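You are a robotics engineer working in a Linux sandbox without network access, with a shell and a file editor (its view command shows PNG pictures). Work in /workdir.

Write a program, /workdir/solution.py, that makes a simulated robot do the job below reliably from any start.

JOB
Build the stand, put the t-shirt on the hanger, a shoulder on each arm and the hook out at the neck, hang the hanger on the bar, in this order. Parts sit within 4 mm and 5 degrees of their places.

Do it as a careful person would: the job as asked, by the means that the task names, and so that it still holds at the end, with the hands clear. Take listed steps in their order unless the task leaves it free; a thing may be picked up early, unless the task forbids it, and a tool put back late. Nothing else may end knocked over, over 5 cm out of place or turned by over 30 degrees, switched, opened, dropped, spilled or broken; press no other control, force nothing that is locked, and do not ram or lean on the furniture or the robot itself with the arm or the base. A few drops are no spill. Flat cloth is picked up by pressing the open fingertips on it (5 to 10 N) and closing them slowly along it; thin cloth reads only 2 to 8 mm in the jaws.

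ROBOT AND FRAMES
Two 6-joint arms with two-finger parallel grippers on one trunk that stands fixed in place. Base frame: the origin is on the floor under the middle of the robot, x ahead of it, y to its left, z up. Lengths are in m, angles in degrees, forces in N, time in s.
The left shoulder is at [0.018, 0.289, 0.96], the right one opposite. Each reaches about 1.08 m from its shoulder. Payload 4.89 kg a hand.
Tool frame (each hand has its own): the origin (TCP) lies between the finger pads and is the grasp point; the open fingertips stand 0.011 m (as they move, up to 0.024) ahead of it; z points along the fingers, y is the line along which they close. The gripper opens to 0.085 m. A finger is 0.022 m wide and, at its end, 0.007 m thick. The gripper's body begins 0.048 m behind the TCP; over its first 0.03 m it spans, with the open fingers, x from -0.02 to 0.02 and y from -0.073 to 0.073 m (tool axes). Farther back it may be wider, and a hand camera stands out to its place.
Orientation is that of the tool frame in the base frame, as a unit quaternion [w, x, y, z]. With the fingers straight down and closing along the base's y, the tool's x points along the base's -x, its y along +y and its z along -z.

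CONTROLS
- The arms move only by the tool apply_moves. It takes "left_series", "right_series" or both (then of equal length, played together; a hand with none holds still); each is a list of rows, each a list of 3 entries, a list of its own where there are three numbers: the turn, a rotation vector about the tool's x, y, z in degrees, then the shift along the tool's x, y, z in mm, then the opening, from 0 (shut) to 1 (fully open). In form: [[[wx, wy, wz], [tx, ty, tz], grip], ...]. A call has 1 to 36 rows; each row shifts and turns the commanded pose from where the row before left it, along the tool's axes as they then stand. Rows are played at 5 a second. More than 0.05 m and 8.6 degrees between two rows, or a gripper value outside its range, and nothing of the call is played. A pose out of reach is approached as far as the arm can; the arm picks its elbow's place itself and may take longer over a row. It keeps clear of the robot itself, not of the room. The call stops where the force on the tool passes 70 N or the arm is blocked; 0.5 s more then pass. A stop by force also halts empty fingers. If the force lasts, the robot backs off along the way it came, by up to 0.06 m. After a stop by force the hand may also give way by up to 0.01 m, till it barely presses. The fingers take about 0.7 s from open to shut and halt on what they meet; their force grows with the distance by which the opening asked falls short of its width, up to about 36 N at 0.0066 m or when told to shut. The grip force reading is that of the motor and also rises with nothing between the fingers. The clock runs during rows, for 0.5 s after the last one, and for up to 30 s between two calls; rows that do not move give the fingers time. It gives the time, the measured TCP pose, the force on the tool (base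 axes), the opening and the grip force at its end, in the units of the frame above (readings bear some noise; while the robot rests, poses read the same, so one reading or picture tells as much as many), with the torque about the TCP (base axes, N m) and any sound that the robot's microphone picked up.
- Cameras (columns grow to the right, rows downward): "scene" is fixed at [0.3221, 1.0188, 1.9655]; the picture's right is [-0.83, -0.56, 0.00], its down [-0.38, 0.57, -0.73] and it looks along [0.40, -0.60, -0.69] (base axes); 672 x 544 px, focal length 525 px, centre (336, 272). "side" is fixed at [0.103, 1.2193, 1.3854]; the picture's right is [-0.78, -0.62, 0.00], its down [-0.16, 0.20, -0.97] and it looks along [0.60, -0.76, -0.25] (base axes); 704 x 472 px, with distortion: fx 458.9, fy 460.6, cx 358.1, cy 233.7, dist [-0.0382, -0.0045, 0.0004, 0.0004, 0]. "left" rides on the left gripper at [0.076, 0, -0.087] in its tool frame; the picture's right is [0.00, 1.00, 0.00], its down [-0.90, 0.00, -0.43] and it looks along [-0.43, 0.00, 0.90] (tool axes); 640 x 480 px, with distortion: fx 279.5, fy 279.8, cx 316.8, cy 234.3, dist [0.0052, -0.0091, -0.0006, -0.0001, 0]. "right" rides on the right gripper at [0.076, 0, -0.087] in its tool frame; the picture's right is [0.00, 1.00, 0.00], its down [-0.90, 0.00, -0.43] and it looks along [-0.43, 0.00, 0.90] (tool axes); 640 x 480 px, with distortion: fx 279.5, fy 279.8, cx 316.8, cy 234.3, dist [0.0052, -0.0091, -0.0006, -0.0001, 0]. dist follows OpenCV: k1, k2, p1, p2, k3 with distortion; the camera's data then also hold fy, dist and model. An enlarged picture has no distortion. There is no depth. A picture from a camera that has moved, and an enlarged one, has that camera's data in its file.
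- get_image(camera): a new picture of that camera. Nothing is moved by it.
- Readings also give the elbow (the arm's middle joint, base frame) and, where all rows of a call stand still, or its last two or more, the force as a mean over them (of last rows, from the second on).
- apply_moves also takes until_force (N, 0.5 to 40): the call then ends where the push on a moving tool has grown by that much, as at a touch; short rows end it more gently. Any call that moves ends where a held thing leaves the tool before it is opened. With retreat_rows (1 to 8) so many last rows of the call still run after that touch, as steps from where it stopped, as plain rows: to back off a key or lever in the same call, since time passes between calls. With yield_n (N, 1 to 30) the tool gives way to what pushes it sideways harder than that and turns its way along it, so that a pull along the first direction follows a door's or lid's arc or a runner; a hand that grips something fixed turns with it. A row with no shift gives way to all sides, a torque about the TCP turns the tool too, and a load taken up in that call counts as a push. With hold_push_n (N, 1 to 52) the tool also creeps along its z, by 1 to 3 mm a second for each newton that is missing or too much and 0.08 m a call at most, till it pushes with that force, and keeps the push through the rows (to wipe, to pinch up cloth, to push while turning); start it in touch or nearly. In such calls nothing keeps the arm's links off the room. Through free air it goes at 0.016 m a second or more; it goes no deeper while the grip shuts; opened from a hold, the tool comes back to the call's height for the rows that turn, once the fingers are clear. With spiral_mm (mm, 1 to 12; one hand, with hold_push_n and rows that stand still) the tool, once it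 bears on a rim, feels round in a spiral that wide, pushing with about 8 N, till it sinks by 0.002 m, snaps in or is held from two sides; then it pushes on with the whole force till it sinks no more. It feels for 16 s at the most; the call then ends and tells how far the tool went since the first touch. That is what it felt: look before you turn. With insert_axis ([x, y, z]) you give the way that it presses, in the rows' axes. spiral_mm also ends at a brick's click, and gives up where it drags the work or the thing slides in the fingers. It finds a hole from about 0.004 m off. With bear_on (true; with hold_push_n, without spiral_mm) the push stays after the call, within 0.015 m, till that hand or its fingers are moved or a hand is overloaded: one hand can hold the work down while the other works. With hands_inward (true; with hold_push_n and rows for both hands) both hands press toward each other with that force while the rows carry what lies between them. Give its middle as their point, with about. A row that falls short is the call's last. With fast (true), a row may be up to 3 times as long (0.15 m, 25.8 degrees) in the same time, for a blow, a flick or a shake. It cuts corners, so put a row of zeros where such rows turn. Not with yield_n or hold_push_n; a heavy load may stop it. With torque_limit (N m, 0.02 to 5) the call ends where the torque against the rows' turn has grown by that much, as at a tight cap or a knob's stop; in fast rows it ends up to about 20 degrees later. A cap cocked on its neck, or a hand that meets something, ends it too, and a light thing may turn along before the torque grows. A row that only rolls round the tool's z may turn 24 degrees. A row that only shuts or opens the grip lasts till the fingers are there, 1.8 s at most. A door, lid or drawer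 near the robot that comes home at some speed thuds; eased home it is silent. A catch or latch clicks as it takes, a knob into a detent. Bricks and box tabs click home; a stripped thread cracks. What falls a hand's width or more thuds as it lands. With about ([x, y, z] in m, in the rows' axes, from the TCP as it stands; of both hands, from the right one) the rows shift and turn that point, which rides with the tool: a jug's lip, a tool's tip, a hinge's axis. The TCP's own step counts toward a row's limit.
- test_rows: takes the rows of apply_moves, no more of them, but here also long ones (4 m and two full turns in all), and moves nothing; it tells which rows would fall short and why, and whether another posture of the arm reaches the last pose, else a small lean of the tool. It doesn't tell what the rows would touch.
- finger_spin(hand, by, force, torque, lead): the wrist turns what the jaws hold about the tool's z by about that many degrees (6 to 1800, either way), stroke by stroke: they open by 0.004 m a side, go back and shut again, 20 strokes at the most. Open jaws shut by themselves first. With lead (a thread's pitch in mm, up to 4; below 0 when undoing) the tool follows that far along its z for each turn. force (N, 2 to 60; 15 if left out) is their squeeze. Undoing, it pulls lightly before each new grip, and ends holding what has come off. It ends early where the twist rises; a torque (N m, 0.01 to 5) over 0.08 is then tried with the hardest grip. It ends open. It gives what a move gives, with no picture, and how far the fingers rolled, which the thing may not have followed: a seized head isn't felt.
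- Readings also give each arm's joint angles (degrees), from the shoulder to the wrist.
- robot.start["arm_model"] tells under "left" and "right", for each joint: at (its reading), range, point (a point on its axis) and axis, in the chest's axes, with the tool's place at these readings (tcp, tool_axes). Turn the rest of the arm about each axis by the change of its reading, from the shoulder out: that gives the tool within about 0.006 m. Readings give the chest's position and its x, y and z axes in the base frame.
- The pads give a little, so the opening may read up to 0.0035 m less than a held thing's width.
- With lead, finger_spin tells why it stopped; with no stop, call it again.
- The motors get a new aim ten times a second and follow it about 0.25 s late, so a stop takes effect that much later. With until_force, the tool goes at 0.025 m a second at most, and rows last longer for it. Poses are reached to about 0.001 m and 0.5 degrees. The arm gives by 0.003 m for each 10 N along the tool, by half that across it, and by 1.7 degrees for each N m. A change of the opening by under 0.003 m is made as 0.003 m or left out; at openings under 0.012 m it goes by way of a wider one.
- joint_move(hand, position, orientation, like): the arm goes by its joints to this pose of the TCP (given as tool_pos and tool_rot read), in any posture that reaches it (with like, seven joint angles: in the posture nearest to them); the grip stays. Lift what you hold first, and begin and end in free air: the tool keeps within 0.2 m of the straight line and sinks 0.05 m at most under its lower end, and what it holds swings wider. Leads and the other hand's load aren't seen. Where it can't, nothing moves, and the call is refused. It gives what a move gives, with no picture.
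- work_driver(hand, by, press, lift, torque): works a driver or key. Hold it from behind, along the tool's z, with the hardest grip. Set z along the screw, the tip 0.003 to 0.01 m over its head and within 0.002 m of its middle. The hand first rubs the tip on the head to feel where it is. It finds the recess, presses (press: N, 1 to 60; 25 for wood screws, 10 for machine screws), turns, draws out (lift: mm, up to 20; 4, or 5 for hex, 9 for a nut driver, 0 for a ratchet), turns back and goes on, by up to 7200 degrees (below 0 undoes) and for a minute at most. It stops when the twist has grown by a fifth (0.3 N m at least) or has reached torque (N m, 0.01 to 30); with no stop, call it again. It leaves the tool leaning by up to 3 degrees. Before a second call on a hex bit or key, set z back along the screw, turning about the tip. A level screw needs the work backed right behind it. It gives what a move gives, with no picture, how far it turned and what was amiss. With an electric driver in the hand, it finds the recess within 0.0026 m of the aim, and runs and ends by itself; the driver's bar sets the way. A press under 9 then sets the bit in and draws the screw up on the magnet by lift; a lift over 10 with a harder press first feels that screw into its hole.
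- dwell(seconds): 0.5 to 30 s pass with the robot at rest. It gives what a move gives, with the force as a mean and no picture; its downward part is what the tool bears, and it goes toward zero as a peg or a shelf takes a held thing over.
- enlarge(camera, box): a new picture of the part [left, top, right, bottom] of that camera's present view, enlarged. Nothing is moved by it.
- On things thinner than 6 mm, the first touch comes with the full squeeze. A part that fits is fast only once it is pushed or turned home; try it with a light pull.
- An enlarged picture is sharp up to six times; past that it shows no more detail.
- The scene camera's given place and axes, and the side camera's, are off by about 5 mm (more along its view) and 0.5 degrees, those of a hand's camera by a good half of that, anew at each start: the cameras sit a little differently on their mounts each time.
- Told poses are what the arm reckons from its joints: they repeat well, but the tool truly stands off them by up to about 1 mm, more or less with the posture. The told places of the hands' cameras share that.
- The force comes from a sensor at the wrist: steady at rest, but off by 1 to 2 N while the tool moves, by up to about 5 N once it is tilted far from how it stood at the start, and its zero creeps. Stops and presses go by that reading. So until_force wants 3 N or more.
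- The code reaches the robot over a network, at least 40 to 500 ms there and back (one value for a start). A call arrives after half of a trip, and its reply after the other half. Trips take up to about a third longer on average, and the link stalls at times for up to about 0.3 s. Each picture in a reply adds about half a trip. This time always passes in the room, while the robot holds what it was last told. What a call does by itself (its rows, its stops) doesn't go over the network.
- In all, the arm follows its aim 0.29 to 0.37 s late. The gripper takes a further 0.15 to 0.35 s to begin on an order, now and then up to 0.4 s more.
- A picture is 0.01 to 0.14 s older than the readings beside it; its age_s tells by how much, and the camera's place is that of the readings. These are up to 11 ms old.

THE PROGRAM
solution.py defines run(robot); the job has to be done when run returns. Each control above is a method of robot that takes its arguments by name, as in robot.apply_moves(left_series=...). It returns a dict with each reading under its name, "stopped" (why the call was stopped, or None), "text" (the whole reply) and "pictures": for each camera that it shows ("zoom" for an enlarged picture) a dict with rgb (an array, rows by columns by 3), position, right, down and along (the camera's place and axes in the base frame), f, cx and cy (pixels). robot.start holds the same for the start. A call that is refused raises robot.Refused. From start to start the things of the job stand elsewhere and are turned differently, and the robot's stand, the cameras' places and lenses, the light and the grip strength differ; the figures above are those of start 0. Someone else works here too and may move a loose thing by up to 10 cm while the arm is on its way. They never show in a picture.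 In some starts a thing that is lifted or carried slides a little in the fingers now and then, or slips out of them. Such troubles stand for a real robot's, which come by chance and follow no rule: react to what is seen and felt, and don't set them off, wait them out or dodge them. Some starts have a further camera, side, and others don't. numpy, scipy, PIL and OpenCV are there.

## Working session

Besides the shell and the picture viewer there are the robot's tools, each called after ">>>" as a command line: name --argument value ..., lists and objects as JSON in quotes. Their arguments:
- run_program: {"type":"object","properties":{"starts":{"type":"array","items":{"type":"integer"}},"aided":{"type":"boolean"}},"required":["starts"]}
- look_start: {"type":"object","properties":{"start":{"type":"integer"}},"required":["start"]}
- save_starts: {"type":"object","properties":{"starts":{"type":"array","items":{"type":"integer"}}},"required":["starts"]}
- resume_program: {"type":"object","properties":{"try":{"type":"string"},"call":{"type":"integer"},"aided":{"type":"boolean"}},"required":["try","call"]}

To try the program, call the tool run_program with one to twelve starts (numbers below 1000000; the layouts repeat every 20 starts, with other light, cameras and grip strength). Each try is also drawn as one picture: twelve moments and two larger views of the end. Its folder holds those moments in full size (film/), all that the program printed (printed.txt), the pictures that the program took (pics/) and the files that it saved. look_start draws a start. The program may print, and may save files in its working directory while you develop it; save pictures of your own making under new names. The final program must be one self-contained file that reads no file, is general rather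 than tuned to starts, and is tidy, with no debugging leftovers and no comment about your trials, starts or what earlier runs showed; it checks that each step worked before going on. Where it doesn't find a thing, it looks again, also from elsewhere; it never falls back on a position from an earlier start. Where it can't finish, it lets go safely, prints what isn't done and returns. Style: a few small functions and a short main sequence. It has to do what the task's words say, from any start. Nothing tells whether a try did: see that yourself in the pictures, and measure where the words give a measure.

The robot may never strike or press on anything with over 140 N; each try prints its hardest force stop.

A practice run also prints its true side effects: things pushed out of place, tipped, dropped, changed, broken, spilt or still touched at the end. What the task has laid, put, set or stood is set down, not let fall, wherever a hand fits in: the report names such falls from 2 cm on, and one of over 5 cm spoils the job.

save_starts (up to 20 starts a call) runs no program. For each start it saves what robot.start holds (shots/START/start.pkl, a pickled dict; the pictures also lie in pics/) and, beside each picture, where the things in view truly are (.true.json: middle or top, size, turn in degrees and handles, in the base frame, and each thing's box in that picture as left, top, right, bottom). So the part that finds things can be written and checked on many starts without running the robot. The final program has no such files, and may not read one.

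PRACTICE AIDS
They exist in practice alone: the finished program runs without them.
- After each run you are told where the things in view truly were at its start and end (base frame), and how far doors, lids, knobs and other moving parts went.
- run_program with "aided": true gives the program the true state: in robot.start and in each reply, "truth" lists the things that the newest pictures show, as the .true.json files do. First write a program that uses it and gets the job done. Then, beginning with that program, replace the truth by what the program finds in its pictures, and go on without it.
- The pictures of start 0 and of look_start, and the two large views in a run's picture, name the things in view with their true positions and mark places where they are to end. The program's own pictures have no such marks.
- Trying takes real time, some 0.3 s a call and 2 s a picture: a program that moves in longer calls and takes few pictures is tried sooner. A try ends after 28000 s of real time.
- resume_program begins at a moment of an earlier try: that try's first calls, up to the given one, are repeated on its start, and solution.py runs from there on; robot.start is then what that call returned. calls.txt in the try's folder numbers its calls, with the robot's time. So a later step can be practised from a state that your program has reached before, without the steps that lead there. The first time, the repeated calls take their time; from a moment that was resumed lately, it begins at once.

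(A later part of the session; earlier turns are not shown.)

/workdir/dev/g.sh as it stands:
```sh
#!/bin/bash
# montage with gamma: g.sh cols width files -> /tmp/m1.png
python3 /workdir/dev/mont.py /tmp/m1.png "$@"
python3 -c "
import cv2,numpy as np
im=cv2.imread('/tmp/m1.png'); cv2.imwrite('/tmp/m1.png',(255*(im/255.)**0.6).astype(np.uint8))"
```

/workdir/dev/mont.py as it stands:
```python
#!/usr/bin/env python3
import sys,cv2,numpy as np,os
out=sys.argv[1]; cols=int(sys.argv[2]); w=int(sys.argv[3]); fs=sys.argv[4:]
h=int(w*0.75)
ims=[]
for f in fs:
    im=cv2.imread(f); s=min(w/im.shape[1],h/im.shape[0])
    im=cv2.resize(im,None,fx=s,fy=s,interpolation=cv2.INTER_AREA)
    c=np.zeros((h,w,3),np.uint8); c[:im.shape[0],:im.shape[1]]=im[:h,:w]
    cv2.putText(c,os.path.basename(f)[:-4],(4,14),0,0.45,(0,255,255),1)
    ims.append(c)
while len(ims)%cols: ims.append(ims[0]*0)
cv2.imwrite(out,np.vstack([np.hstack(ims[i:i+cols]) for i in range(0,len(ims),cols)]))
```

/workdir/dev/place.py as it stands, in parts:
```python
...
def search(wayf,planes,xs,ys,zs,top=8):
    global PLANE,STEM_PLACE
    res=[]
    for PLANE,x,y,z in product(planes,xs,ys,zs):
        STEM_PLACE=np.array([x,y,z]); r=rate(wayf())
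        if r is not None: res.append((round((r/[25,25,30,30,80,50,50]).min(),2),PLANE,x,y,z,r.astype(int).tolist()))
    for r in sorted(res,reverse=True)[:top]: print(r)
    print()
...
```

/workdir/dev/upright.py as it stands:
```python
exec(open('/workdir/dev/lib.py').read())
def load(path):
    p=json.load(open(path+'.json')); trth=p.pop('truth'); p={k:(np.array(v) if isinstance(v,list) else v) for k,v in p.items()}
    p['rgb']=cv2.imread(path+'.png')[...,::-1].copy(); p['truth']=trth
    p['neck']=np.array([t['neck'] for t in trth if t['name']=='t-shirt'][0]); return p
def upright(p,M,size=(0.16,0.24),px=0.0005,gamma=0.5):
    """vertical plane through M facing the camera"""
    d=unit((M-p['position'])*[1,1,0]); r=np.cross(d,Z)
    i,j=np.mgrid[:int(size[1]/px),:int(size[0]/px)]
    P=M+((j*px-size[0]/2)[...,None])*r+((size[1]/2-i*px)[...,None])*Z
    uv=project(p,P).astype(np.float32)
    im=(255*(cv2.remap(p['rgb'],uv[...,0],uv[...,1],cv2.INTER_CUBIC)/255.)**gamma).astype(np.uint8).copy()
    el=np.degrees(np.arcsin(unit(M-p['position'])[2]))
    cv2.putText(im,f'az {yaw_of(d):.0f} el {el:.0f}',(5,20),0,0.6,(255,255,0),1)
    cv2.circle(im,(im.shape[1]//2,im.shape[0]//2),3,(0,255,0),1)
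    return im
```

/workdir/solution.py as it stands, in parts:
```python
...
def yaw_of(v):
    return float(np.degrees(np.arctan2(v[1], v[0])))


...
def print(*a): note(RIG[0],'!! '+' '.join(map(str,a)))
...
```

```bash
cd /workdir && cat exp/sh12.py | cut -c1-230 | head -60; grep -n -A12 "def take_sleeve" exp/common.py | cut -c1-200; grep -n -B1 -A22 "^def pinch_collar" dev/j_shirt_S2.py | cut -c1-200; grep -n "^PAR" -A2 runs/024_start1/solution.py
```

```text
NOSE=np.array([-0.166,-0.080]); TIP1=(0.184,-0.080)
def ring_way(rho):
    way=[[(-0.06,-0.126,45),(-0.11,-0.122,28)],[(-0.155,-0.080-rho+0.002,5)]]
    for d in (-25,-50,-75,-100):
        m=heading(d+90)[:2]; p=NOSE-rho*m-0.005*heading(d)[:2]
        way.append([(p[0],p[1],max(d,-90))])
    way.append([(-0.19,-0.035,-90),(-0.15,-0.012,-90)]); way.append([(-0.085,0.02,-75)])
    return way
def run(robot):
    rig=Rig(robot)
    n=layout(rig)
    #          kind az slide depth  a      b     rho
    kind,az,slide,deep,pa,pb,rho={
      0:('A',-90,0.035,0.010,0,-45,0.042), 11:('A',-90,0.035,0.010,-30,-20,0.047), 14:('A',-80,0.05,0.008,-15,-45,0.042), 15:('A',-90,0.02,0.012,-30,-45,0.047),
      16:('A',-80,0.04,0.006,-15,-10,0.040), 1:('A',-70,0.045,0.008,-30,-45,0.047), 3:('A',-100,0.035,0.008,0,-20,0.042),
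      13:('T',-90,0.035,0.010,0.06,0.745,0.042), 18:('T',-80,0.02,0.010,0.075,0.75,0.047), 10:('T',-90,0.045,0.008,0.075,0.755,0.042),
      5:('T',-80,0.03,0.010,0.05,0.743,0.047), 12:('T',-70,0.035,0.008,0.09,0.76,0.042)}[n]
    log=open('log.txt','w')
    def note(m):
        s=shirt(rig); log.write(f"t={rig.now['clock']} {m} gaps {rig.gap('left')} {rig.gap('right')} F {rig.force('left')} {rig.force('right')} T {rig.now['left_torque']} neck {s['neck']} {[(t['yaw'],t['tilt']) for t in truth(rig,
    base=truth(rig,'rail base')[0]['centre']; edge=EDGE[n]; y0=base[1]+0.01
    H0=hanger_frame(truth(rig,'hanger')[0]); p=np.array(shirt(rig)['corners'][0])
    if kind=='T': clear_table(rig,edge,y0)
    C=np.array([0.63,0.24,1.40]); F=heading(45); L=heading(135); roll=-150-(az+90)+180
    N=np.array([0.62,0.18,1.10]); T=tool([p[0],p[1],0.85],135)
    mv(rig,left=[tool([0.6,0.4,1.05],67),T],right=[tool([0.55,-0.1,1.15],30,45),tool(N-0.15*F,45,90)],grips={'left':0.6,'right':1})
    mv(rig,left=shifted(T,-0.106*Z)); rig.jaws('left',0,1)
    mv(rig,left=[shifted(T,0.15*Z),tool(C+[0,0.12,0],45,8),tool(C,-20,15,roll)],rest=6)
    rig.picture('right')
    d=wrap(az-yaw_of(np.array(shirt(rig)['neck'])-C-[0.002,0.008,0])); roll-=d
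    mv(rig,left=tool(C,-20,15,roll),swing=4,rest=5)
    save('a',rig.picture('right')); note(f'a roll {roll}')
    N=np.array(shirt(rig)['neck']); along=unit(-0.45*L-0.89*Z); out=np.cross(along,F); out*=np.sign(out@-L)
    G=N+deep*F
    mv(rig,right=[tool(G-0.09*F,45,90,-25),tool(G-0.05*F,45,90,-25)],grips={'right':0.27}); save('b',rig.picture('right'))
    G2=G+slide*along+0.012*out-0.1*slide*F
    mv(rig,right=[tool(G,45,90,-25),tool(G+0.012*out,45,90,-25),tool(G2,45,90,-25)],step=0.015); save('c',rig.picture('right'))
    rig.jaws('right',0,1); save('d',rig.picture('right')); note('grasp')
    if rig.gap('right')<0.0007: return
    span=np.linalg.norm(C-G2)-0.012
    GH=stem_grasp(H0); TH=H0@GH
    def fetch():
        mv(rig,left=[shifted(TH,[-0.12,0,0.2]),shifted(TH,0.05*Z)],grips={'left':0.35})
        mv(rig,left=TH,step=0.025); rig.jaws('left',0,1)
    def snap(name,M,size=0.6):
        save(name,rig.picture('right')); save(name+'l',rig.picture('left')); save(name+'s',zoom_on(rig,'scene',M,size))
        if 'side' in robot.start['pictures'] and kind=='A': save(name+'t',zoom_on(rig,'side',M,size))
        note(name)
    def both(TL,TR,**a):
        s=rig.move(left=TL,right=TR,**a)
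        log.write(f"   {s} off L {rig.pose('left')[:3,3]-TL[-1][:3,3]} R {rig.pose('right')[:3,3]-TR[-1][:3,3]}\n")
        return s
    if kind=='A':
        P=np.array([0.47,-0.04,1.26]); TR=tool(P,45,pa,90)
        mv(rig,left=[tool([0.68,0.26,1.33],-20,15,roll),tool(P+0.26*F+0.03*L-0.1*Z,-20,15,0)],right=[tool([0.54,0.05,1.17],45,50,30),tool(P,45,15,90)])
        rig.jaws('left',0.6,1)
        mv(rig,left=tool([0.72,0.35,1.2],-10,10),right=TR)
        fetch()
        FLIP=np.diag([-1.0,1,-1,1])
        def hanger(point,uv,al):
46:def take_sleeve(rig):
47-    sh=[t for t in rig.robot.start['truth'] if t['name']=='t-shirt'][0]
48-    p=np.array(sh['corners'][0])
49-    T=tool([p[0],p[1],0.85],-45)
50-    mv(rig,left=[T,shifted(T,-0.106*Z)],grips={'left':0.6})
51-    rig.jaws('left',0,1)
52-    stamp(rig,'closed')
53-    return p
54-def truth(rig,name): return [t for t in rig.now['truth'] if t['name']==name]
55-def hanger_frame(t):
56-    u=heading(t['yaw']); v=heading(t['yaw']+90)
57-    return frame([t['centre'][0],t['centre'][1],0.7425],np.column_stack([u,v,Z]))
58-GR=aim([0.017,0.060,0],[-0.567,-0.824,0],[-0.824,0.567,0])
98-
99:def pinch_collar(rig, middle, end):
100-    """Puts one finger into the neck, slides it to the opening's lower end and shuts the jaws on the collar's back."""
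101-    def finger_at(point, offset, opening):
102-        T = tool(point, NECK_SIDE + PAR['entry'], PAR['pinch_lean'], -25)
103-        return T @ frame(np.array(offset) - [0, opening * SPAN / 2 + 0.0035, FINGERTIP])
104-
105-    rig.go('right', finger_at(middle, [0, PAR['aside'], -0.03], 0.27), rest=1, grips={'right': 0.27})
106-    moment(rig, 'b')
107-    rig.go('right', [finger_at(middle, [0, PAR['aside'], PAR['deep']], 0.27), finger_at(end, [PAR['over'], 0.006, PAR['deeper']], 0.27)], step=0.014)
108-    moment(rig, 'c')
109-    rig.jaws('right', 0, 1)
110-    moment(rig, 'd')
111-    if not has_cloth(rig, 'right'):
112-        let_go(rig, 'right', -0.1 * rig.pose('right')[:3, 2])
113-        raise Failed('the right hand missed the collar')
114-
115-
116-def collar_hand(lean, roll=0, skew=0):
117-    """The right hand's pose with the tip of the finger that is in the neck at the collar's place."""
118-    return tool(COLLAR_PLACE, PLANE + skew, lean, roll) @ frame([0, -0.003, -FINGERTIP])
119-
120-
121-def hang_by_collar(rig):
1344:PAR = dict(entry=112, pinch_lean=75, aside=0.007, deep=0.026, deeper=0.03, over=0.005, skew=45, tilt=-30, flat=-165, radius=0.234)
1345-
1346-
```

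```bash
cd /workdir && dev/g.sh 8 240 $(for d in runs/017_start*; do for m in a b c d; do echo $d/$m.png; done; done | while read f; do [ -f $f ] && echo $f || echo start0/pics/000_left.png; done); ls -d runs/017_start* | tr '\n' ' '
```

```text
runs/017_start0 runs/017_start1 runs/017_start10 runs/017_start11 runs/017_start12 runs/017_start13 runs/017_start14 runs/017_start15 runs/017_start16 runs/017_start18 runs/017_start3 runs/017_start5 
```

View /tmp/m1.png

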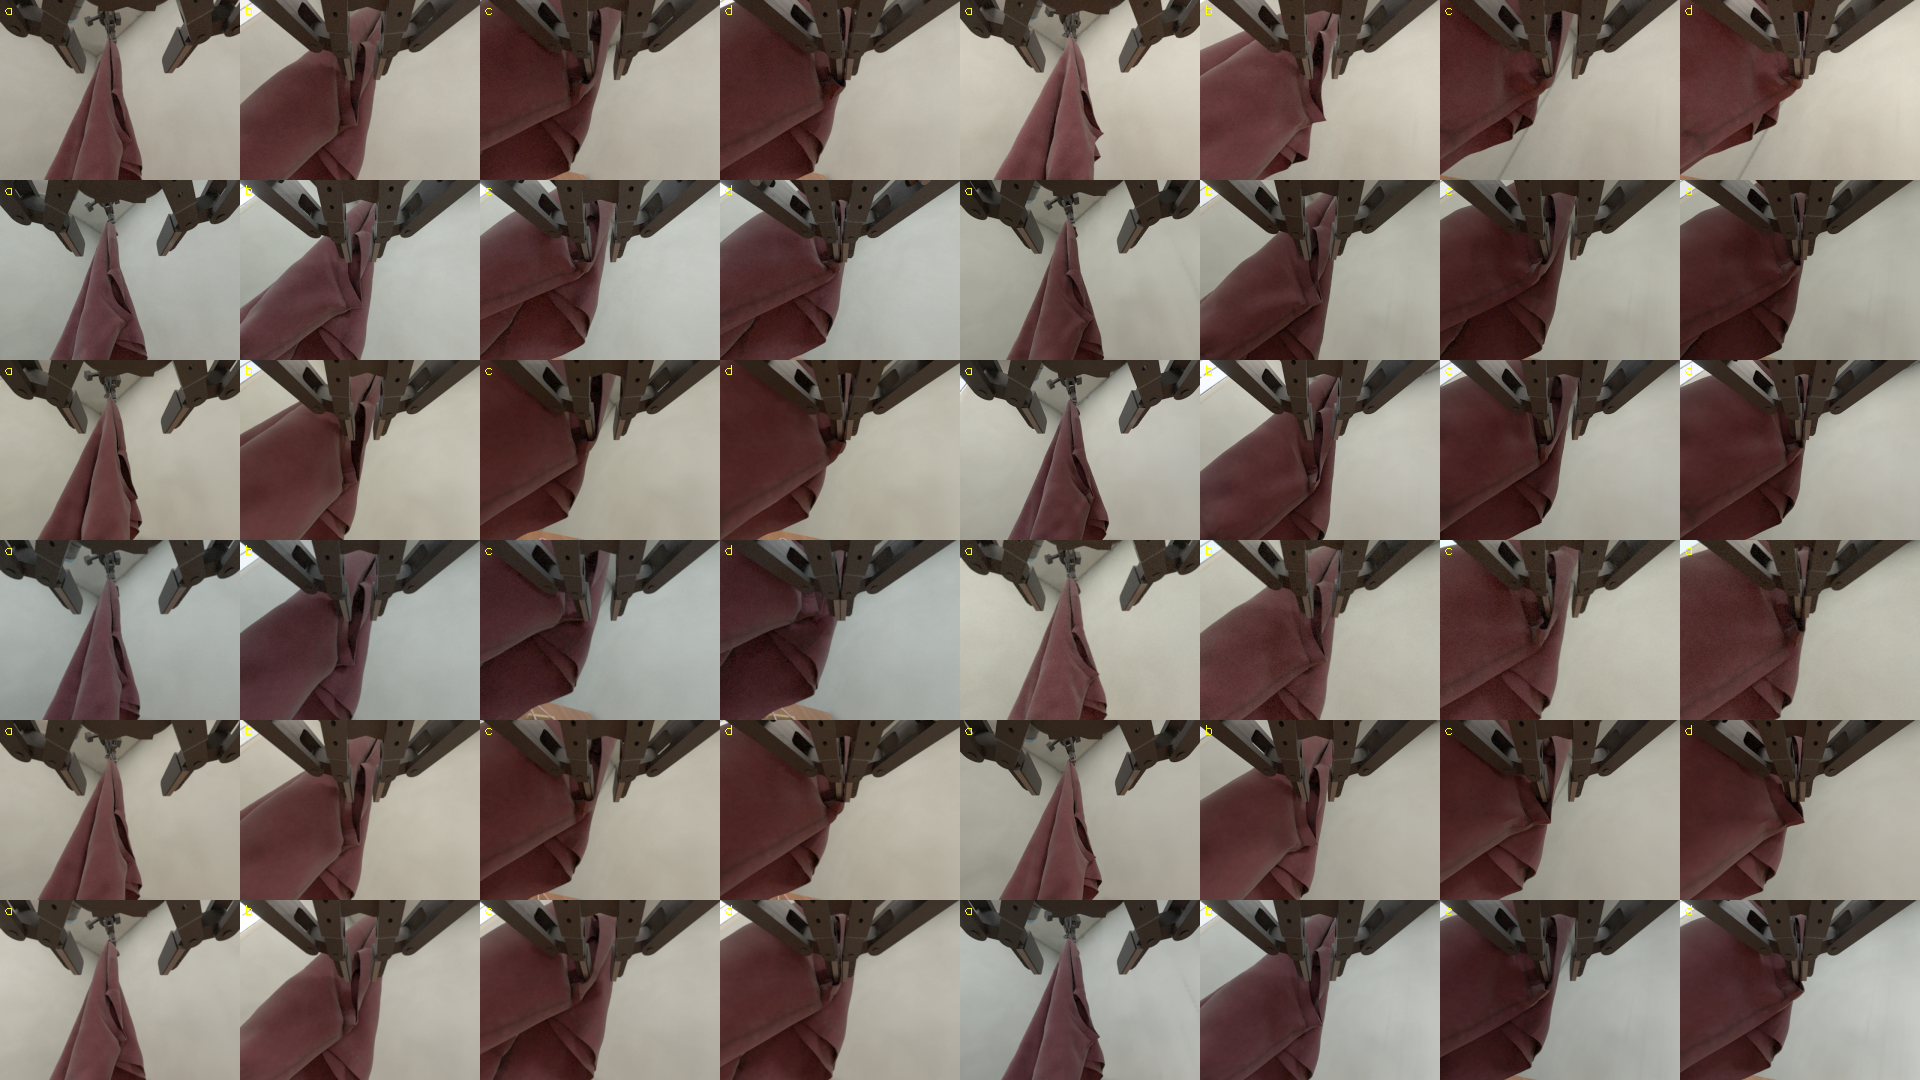

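```bash
cd /workdir && cat > /tmp/t1.py <<'E'
exec(open('/workdir/dev/upright.py').read())
import re
AZ={0:-90,11:-90,14:-80,15:-90,16:-80,1:-70,3:-100,13:-90,18:-80,10:-90,5:-80,12:-70}
for n,az in AZ.items():
    L=open(f'runs/017_start{n}/log.txt').read().splitlines()
    r=float(re.search(r'roll (\S+)',L[0])[1]); r0=30-(az+90); N=np.array(eval(re.search(r'neck (\[.*?\])',L[0])[1]))-[0.63,0.24,1.4]
    print(n,'first az-yaw(tool)',round(az-(r0-r)+20+r0),'then',round(yaw_of(N)),round(np.linalg.norm(N[:2])*1000),round(N[2]*1000),re.search(r'gaps \S+ \S+',L[1])[0])
for f in sorted(glob.glob('runs/022_start*/a0_right.json')):
    p=json.load(open(f)); s=[t for t in p['truth'] if t['name']=='t-shirt'][0]; L=np.array(p['tools'][0])
    print(f[5:16],round(yaw_of(s['neck']-L[:3,3])),'tool',round(yaw_of(L[:3,1])-90),L[:3,3].round(2),L[:3,2].round(2),[(round(yaw_of(c-L[:3,3])),round(1000*np.linalg.norm((c-L[:3,3])[:2])),round(1000*(L[2,3]-c[2]))) for c in np.array(s['own_corners'][:3])],((s['own_corners'][3]-L[:3,3])@L[:3,:3]*1000).round())
E
python3 /tmp/t1.py; grep -n "135" runs/022_start1/solution.py | tail -3 | cut -c1-250;  grep -n -A7 "corners'\]\[0\]" runs/022_start1/solution.py | cut -c1-250
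```

```text
0 first az-yaw(tool) -51 then -90 53 -316 gaps 0.0021 0.0018
11 first az-yaw(tool) -41 then -94 57 -317 gaps 0.0021 0.0018
14 first az-yaw(tool) -42 then -77 48 -319 gaps 0.002 0.0
15 first az-yaw(tool) -53 then -90 63 -315 gaps 0.0021 0.0015
16 first az-yaw(tool) -53 then -81 58 -316 gaps 0.0019 0.0016
1 first az-yaw(tool) -56 then -62 68 -314 gaps 0.002 0.0016
3 first az-yaw(tool) -50 then -105 52 -317 gaps 0.0019 0.0019
13 first az-yaw(tool) -42 then -90 58 -316 gaps 0.0016 0.002
18 first az-yaw(tool) -23 then -65 55 -318 gaps 0.0021 0.0015
10 first az-yaw(tool) -35 then -97 60 -314 gaps 0.002 0.002
5 first az-yaw(tool) -56 then -87 66 -316 gaps 0.002 0.0015
12 first az-yaw(tool) -45 then -70 61 -316 gaps 0.0019 0.0019
022_start1/ -55 tool 10 [0.58 0.15 1.39] [ 0.22  0.14 -0.97] [(136, 4, 408), (111, 46, 589), (-137, 84, 560)] [18.  4. 32.]
022_start10 -53 tool -37 [0.58 0.15 1.39] [ 0.25 -0.07 -0.97] [(135, 7, 408), (95, 49, 591), (-154, 86, 560)] [20.  5. 29.]
022_start11 -54 tool -9 [0.58 0.15 1.39] [ 0.25  0.05 -0.97] [(-112, 9, 407), (107, 50, 589), (-143, 74, 562)] [20.  5. 31.]
022_start12 -51 tool -41 [0.58 0.15 1.39] [ 0.24 -0.09 -0.97] [(169, 9, 407), (95, 52, 590), (-153, 74, 562)] [20.  6. 31.]
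022_start13 -50 tool -1 [0.58 0.15 1.39] [ 0.25  0.09 -0.96] [(-97, 4, 407), (128, 35, 590), (-132, 88, 560)] [23.  3. 31.]
022_start16 -53 tool -2 [0.58 0.15 1.39] [ 0.24  0.09 -0.97] [(-137, 7, 408), (101, 44, 591), (-141, 84, 560)] [16.  4. 36.]
022_start5/ -61 tool -16 [0.58 0.15 1.39] [ 0.26  0.02 -0.97] [(-173, 10, 406), (95, 45, 590), (-155, 78, 561)] [ 6. 12. 33.]
1532:    d=wrap(f-135-yaw_of(np.array(shirt(rig)['neck'])-C)); note(rig,f'turn {d}')
1540:        mv(rig,right=[hold(at(-0.11,0.05,lat),NOSE,135,tau/2),hold(at(-0.045,0.03,lat),NOSE,145,tau)]); snap(f'c{attempt}',N,('scene','left'),0.35)
1543:        mv(rig,right=[hold(at(deep+0.012,-0.06,lat-0.008),NOSE,128,tau),hold(E-0.015*Z,APEX+0.135*ARMDIR,118,tau*0.6)],step=0.015); snap(f'e{attempt}',N,('scene','right'),0.45)
1523:    p=np.array([t for t in rig.robot.start['truth'] if t['name']=='t-shirt'][0]['corners'][0])
1524-    C=np.array([0.58,0.15,1.39]); N=C+0.064*heading(f-135)-0.316*Z
1525-    view=lambda N,d: sighting(N,0.24,f+d,75,110,5)
1526-    travel(rig,'right',view(N,-45))
1527-    T=tool([p[0],p[1],0.85],135); travel(rig,'left',T,0.6)
1528-    mv(rig,left=shifted(T,-0.106*Z)); rig.jaws('left',0,1)
1529-    top_pose=lambda d: tool(C,f-65+d,15,22)
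1530-    mv(rig,left=[shifted(T,0.15*Z),tool(C+[0,0.22,0],70,8),top_pose(0)],rest=8)
```

```bash
cd /workdir
dev/g.sh 6 320 runs/024_start{1,10,12}/mouth_right.png runs/024_start{1,10,12}/1e_scene.png runs/017_start{0,1,3,11,15,16}/e.png runs/017_start{0,1,3,11,15,16}/el.png runs/017_start{0,1,3,11,15,16}/es.png; sed -n '/^def collar_hand/,$p' dev/j_shirt_S2.py | grep -v '^$' | sed -n '/^def stance/,/^def over_second/p' | cut -c1-200 | head -50
```

```text
(no output)
```

View /tmp/m1.png

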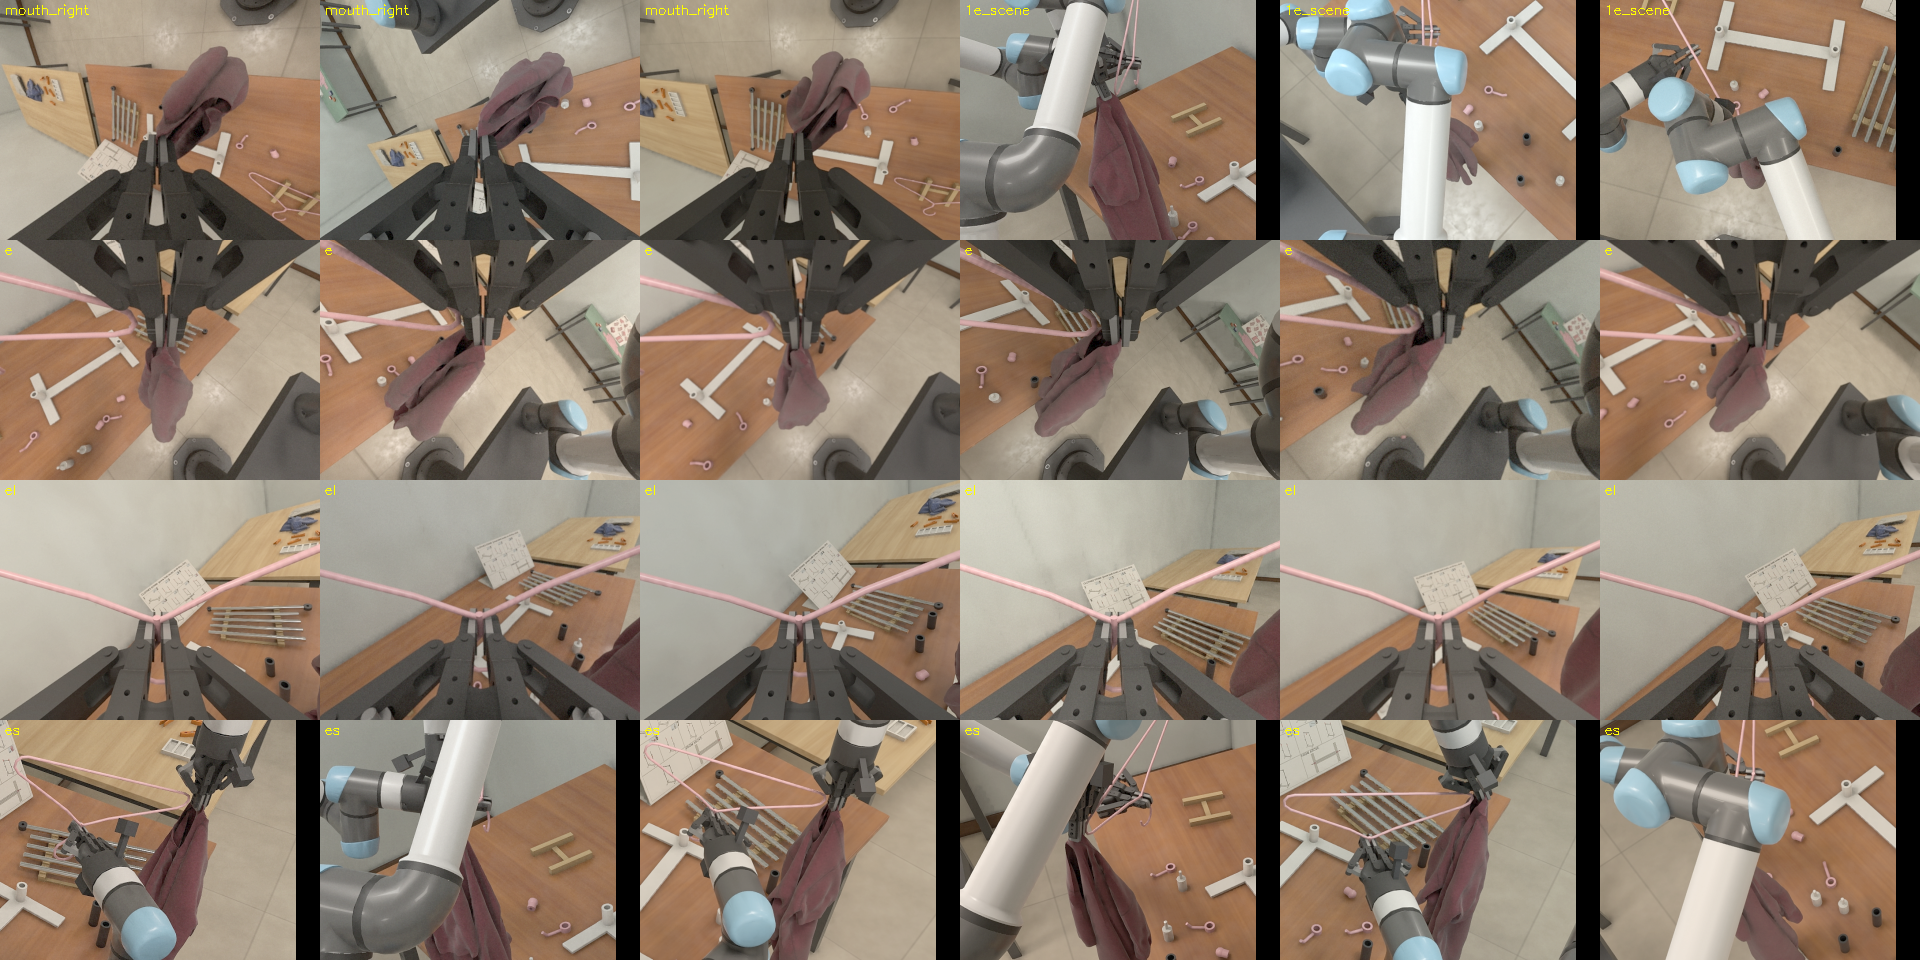

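```bash
cd /workdir && python3 - <<'E'
import cv2,numpy as np,os
def crop(f,flip=False,box=(200,130,520,370)):
    if not os.path.exists(f): return np.zeros((288,384,3),np.uint8)
    im=cv2.imread(f)
    if flip: im=im[::-1,::-1]
    im=cv2.resize(im[box[1]:box[3],box[0]:box[2]],(384,288),interpolation=cv2.INTER_CUBIC); im=(255*(im/255.)**0.45).astype(np.uint8)
    cv2.putText(im,f[5:-4],(3,15),0,0.5,(0,255,255),1); return im
rows=[[crop(f'runs/024_start{n}/mouth_right.png') for n in (1,10,12)]+[crop(f'runs/017_start{n}/e.png',1) for n in (1,11)]]
rows+=[[crop(f'runs/017_start{n}/{m}.png',0,(0,0,640,480)) for n in (18,10,5,12,13)] for m in ('e','es','fs')]
cv2.imwrite('/tmp/m1.png',np.vstack([np.hstack(r) for r in rows]))
E
sed -n '60,110p' exp/sh12.py | cut -c1-210
```

```text
        def hanger(point,uv,al):
            u=F*np.cos(np.radians(al))+Z*np.sin(np.radians(al)); v=-F*np.sin(np.radians(al))+Z*np.cos(np.radians(al))
            return frame(np.array(point)-uv[0]*u-uv[1]*v,np.column_stack([u,v,np.cross(u,v)]))@FLIP@GH
        zt=TR[:3,2]; m=np.cross(zt,L); m*=np.sign(m@F)
        al=-155+pa*0.5; dd=-90+pa-al
        def nose(y,z): return hanger(P+y*m+z*zt,(0.166,-0.080),al)
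        mv(rig,left=[shifted(TH,0.05*Z),tool([0.78,0.4,1.05],-20,45,-60),nose(0.12,0.04)])
        M=P+0.08*F-0.1*Z
        mv(rig,left=nose(0.036,0.016),step=0.03); snap('e',M)
        mv(rig,left=[nose(0.031,0.032),nose(0.02,0.045),nose(0,0.051)],step=0.01); snap('f',M)
        vb=-0.0975-0.006-0.024*np.sin(np.radians(dd))-0.009*np.cos(np.radians(dd))
        mv(rig,left=[hanger(P,(0.12,vb),al),hanger(P,(0.07,vb),al)],step=0.02); snap('g',M)
        mv(rig,left=hanger(P,(-0.01,vb),al),step=0.02); snap('h',M)
        way=ring_way(rho); als=[-100,-75,pb-10,pb-5,pb,pb*0.6,pb*0.3,0]; was=al
        for k,(st,a1) in enumerate(zip(way,als)):
            TL,TRs=[],[]
            for i,(u,v,d) in enumerate(st):
                a=was+(a1-was)*(i+1)/len(st); TL.append(hanger(P,(u,v),a)); TRs.append(tool(P,45,90+a+d,90))
            was=a1
            s=both(TL,TRs,step=0.015,swing=7,rest=1); snap(f'i{k}',M)
            if s or rig.gap('right')<0.0007: return
            if k==2 and np.linalg.norm(rig.force('right'))<8: return
        rig.jaws('right',0.4,1)
        mv(rig,right=[shifted(rig.pose('right'),0.06*Z),tool([0.45,-0.28,1.3],45,40),tool([0.78,-0.25,1.15],95,60)],left=[shifted(rig.pose('left'),[0.01,0.02,0.0]),tool([0.58,0.15,1.35],-35,90),tool([0.58,0.2,1
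        snap('z',np.array([0.58,0.2,1.15]),0.9)
        return
    de=-25; S,A=heading(de),heading(de+90); h,zh=pa,pb
    sk=0.10; wide=np.sqrt(span**2-sk**2)-0.01
    Q=np.array([edge+0.06,0.02,0.72]); top=min(base[0]-0.11-Q[0],0.2)
    def lay(s,z,f):
        R=Q+s*S+(z+0.024)*Z
        return tool(Q+(s+sk*f)*S+wide*A+(0.024+max(z-sk*(1-f),0.03))*Z,-50,30,30-60*f),tool(R,de+90,20)
    W=[lay(top-0.03,0.52,0),lay(top+0.01,0.36,0),lay(top,top+0.06,0),lay(top/2,top/2+h+0.02,0.4),lay(0,h,1)]
    mv(rig,left=[tool([0.68,0.3,1.33],-30,20,roll),W[0][0]],right=[tool([0.64,0.05,1.17],60,55,-10),W[0][1]],rest=3)
    save('es',zoom_on(rig,'scene',Q+[0.1,0.1,0.3],0.9))
    mv(rig,left=[q[0] for q in W[1:]],right=[q[1] for q in W[1:]],step=0.03)
    rig.jaws('left',0.6,1)
    mv(rig,left=[shifted(W[-1][0],[-0.01,0.04,0.06]),tool([0.7,0.42,1.0],0)])
    fetch()
    def flat(s,l,a,z=zh): return flat_hanger(Q+s*S+l*A+(z-0.72)*Z,TIP1,de+a)
    M=Q+0.04*S+0.06*A+0.03*Z
    start=flat(-0.06,0.03,30)@GH
    mv(rig,left=[shifted(TH,0.05*Z),tool([0.7,0.4,0.95],50),shifted(start,[-0.02,0.08,0.08]),start]); snap('e',M)
    mv(rig,left=[flat(0.03,0.045,30)@GH,flat(0.085,0.09,45)@GH],step=0.02); snap('f',M)
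    H3,H4=flat(0.105,0.17,62),flat(0.12,0.26,75); up=0.72+h+0.024-zh
    mv(rig,left=H3@GH,right=tool(at(H3,0.03,-0.115,up*0.85),de+90,25),step=0.02); snap('g',M)
    mv(rig,left=H4@GH,right=tool(at(H4,-0.06,-0.125,0.04),de+90,30),step=0.02); snap('h',M)
    H=flat(0.14,0.26,75,0.81)
    for k,st in enumerate(ring_way(rho)):
        TRs=[tool(at(H,u,v,-0.004+0.02*(d==45)+0.025*(k>5)),min(75,de+75+d),55 if k<7 else 35) for u,v,d in st]
        s=both([H@GH]*len(st),TRs,step=0.015,swing=7,rest=1); snap(f'i{k}',M)
```

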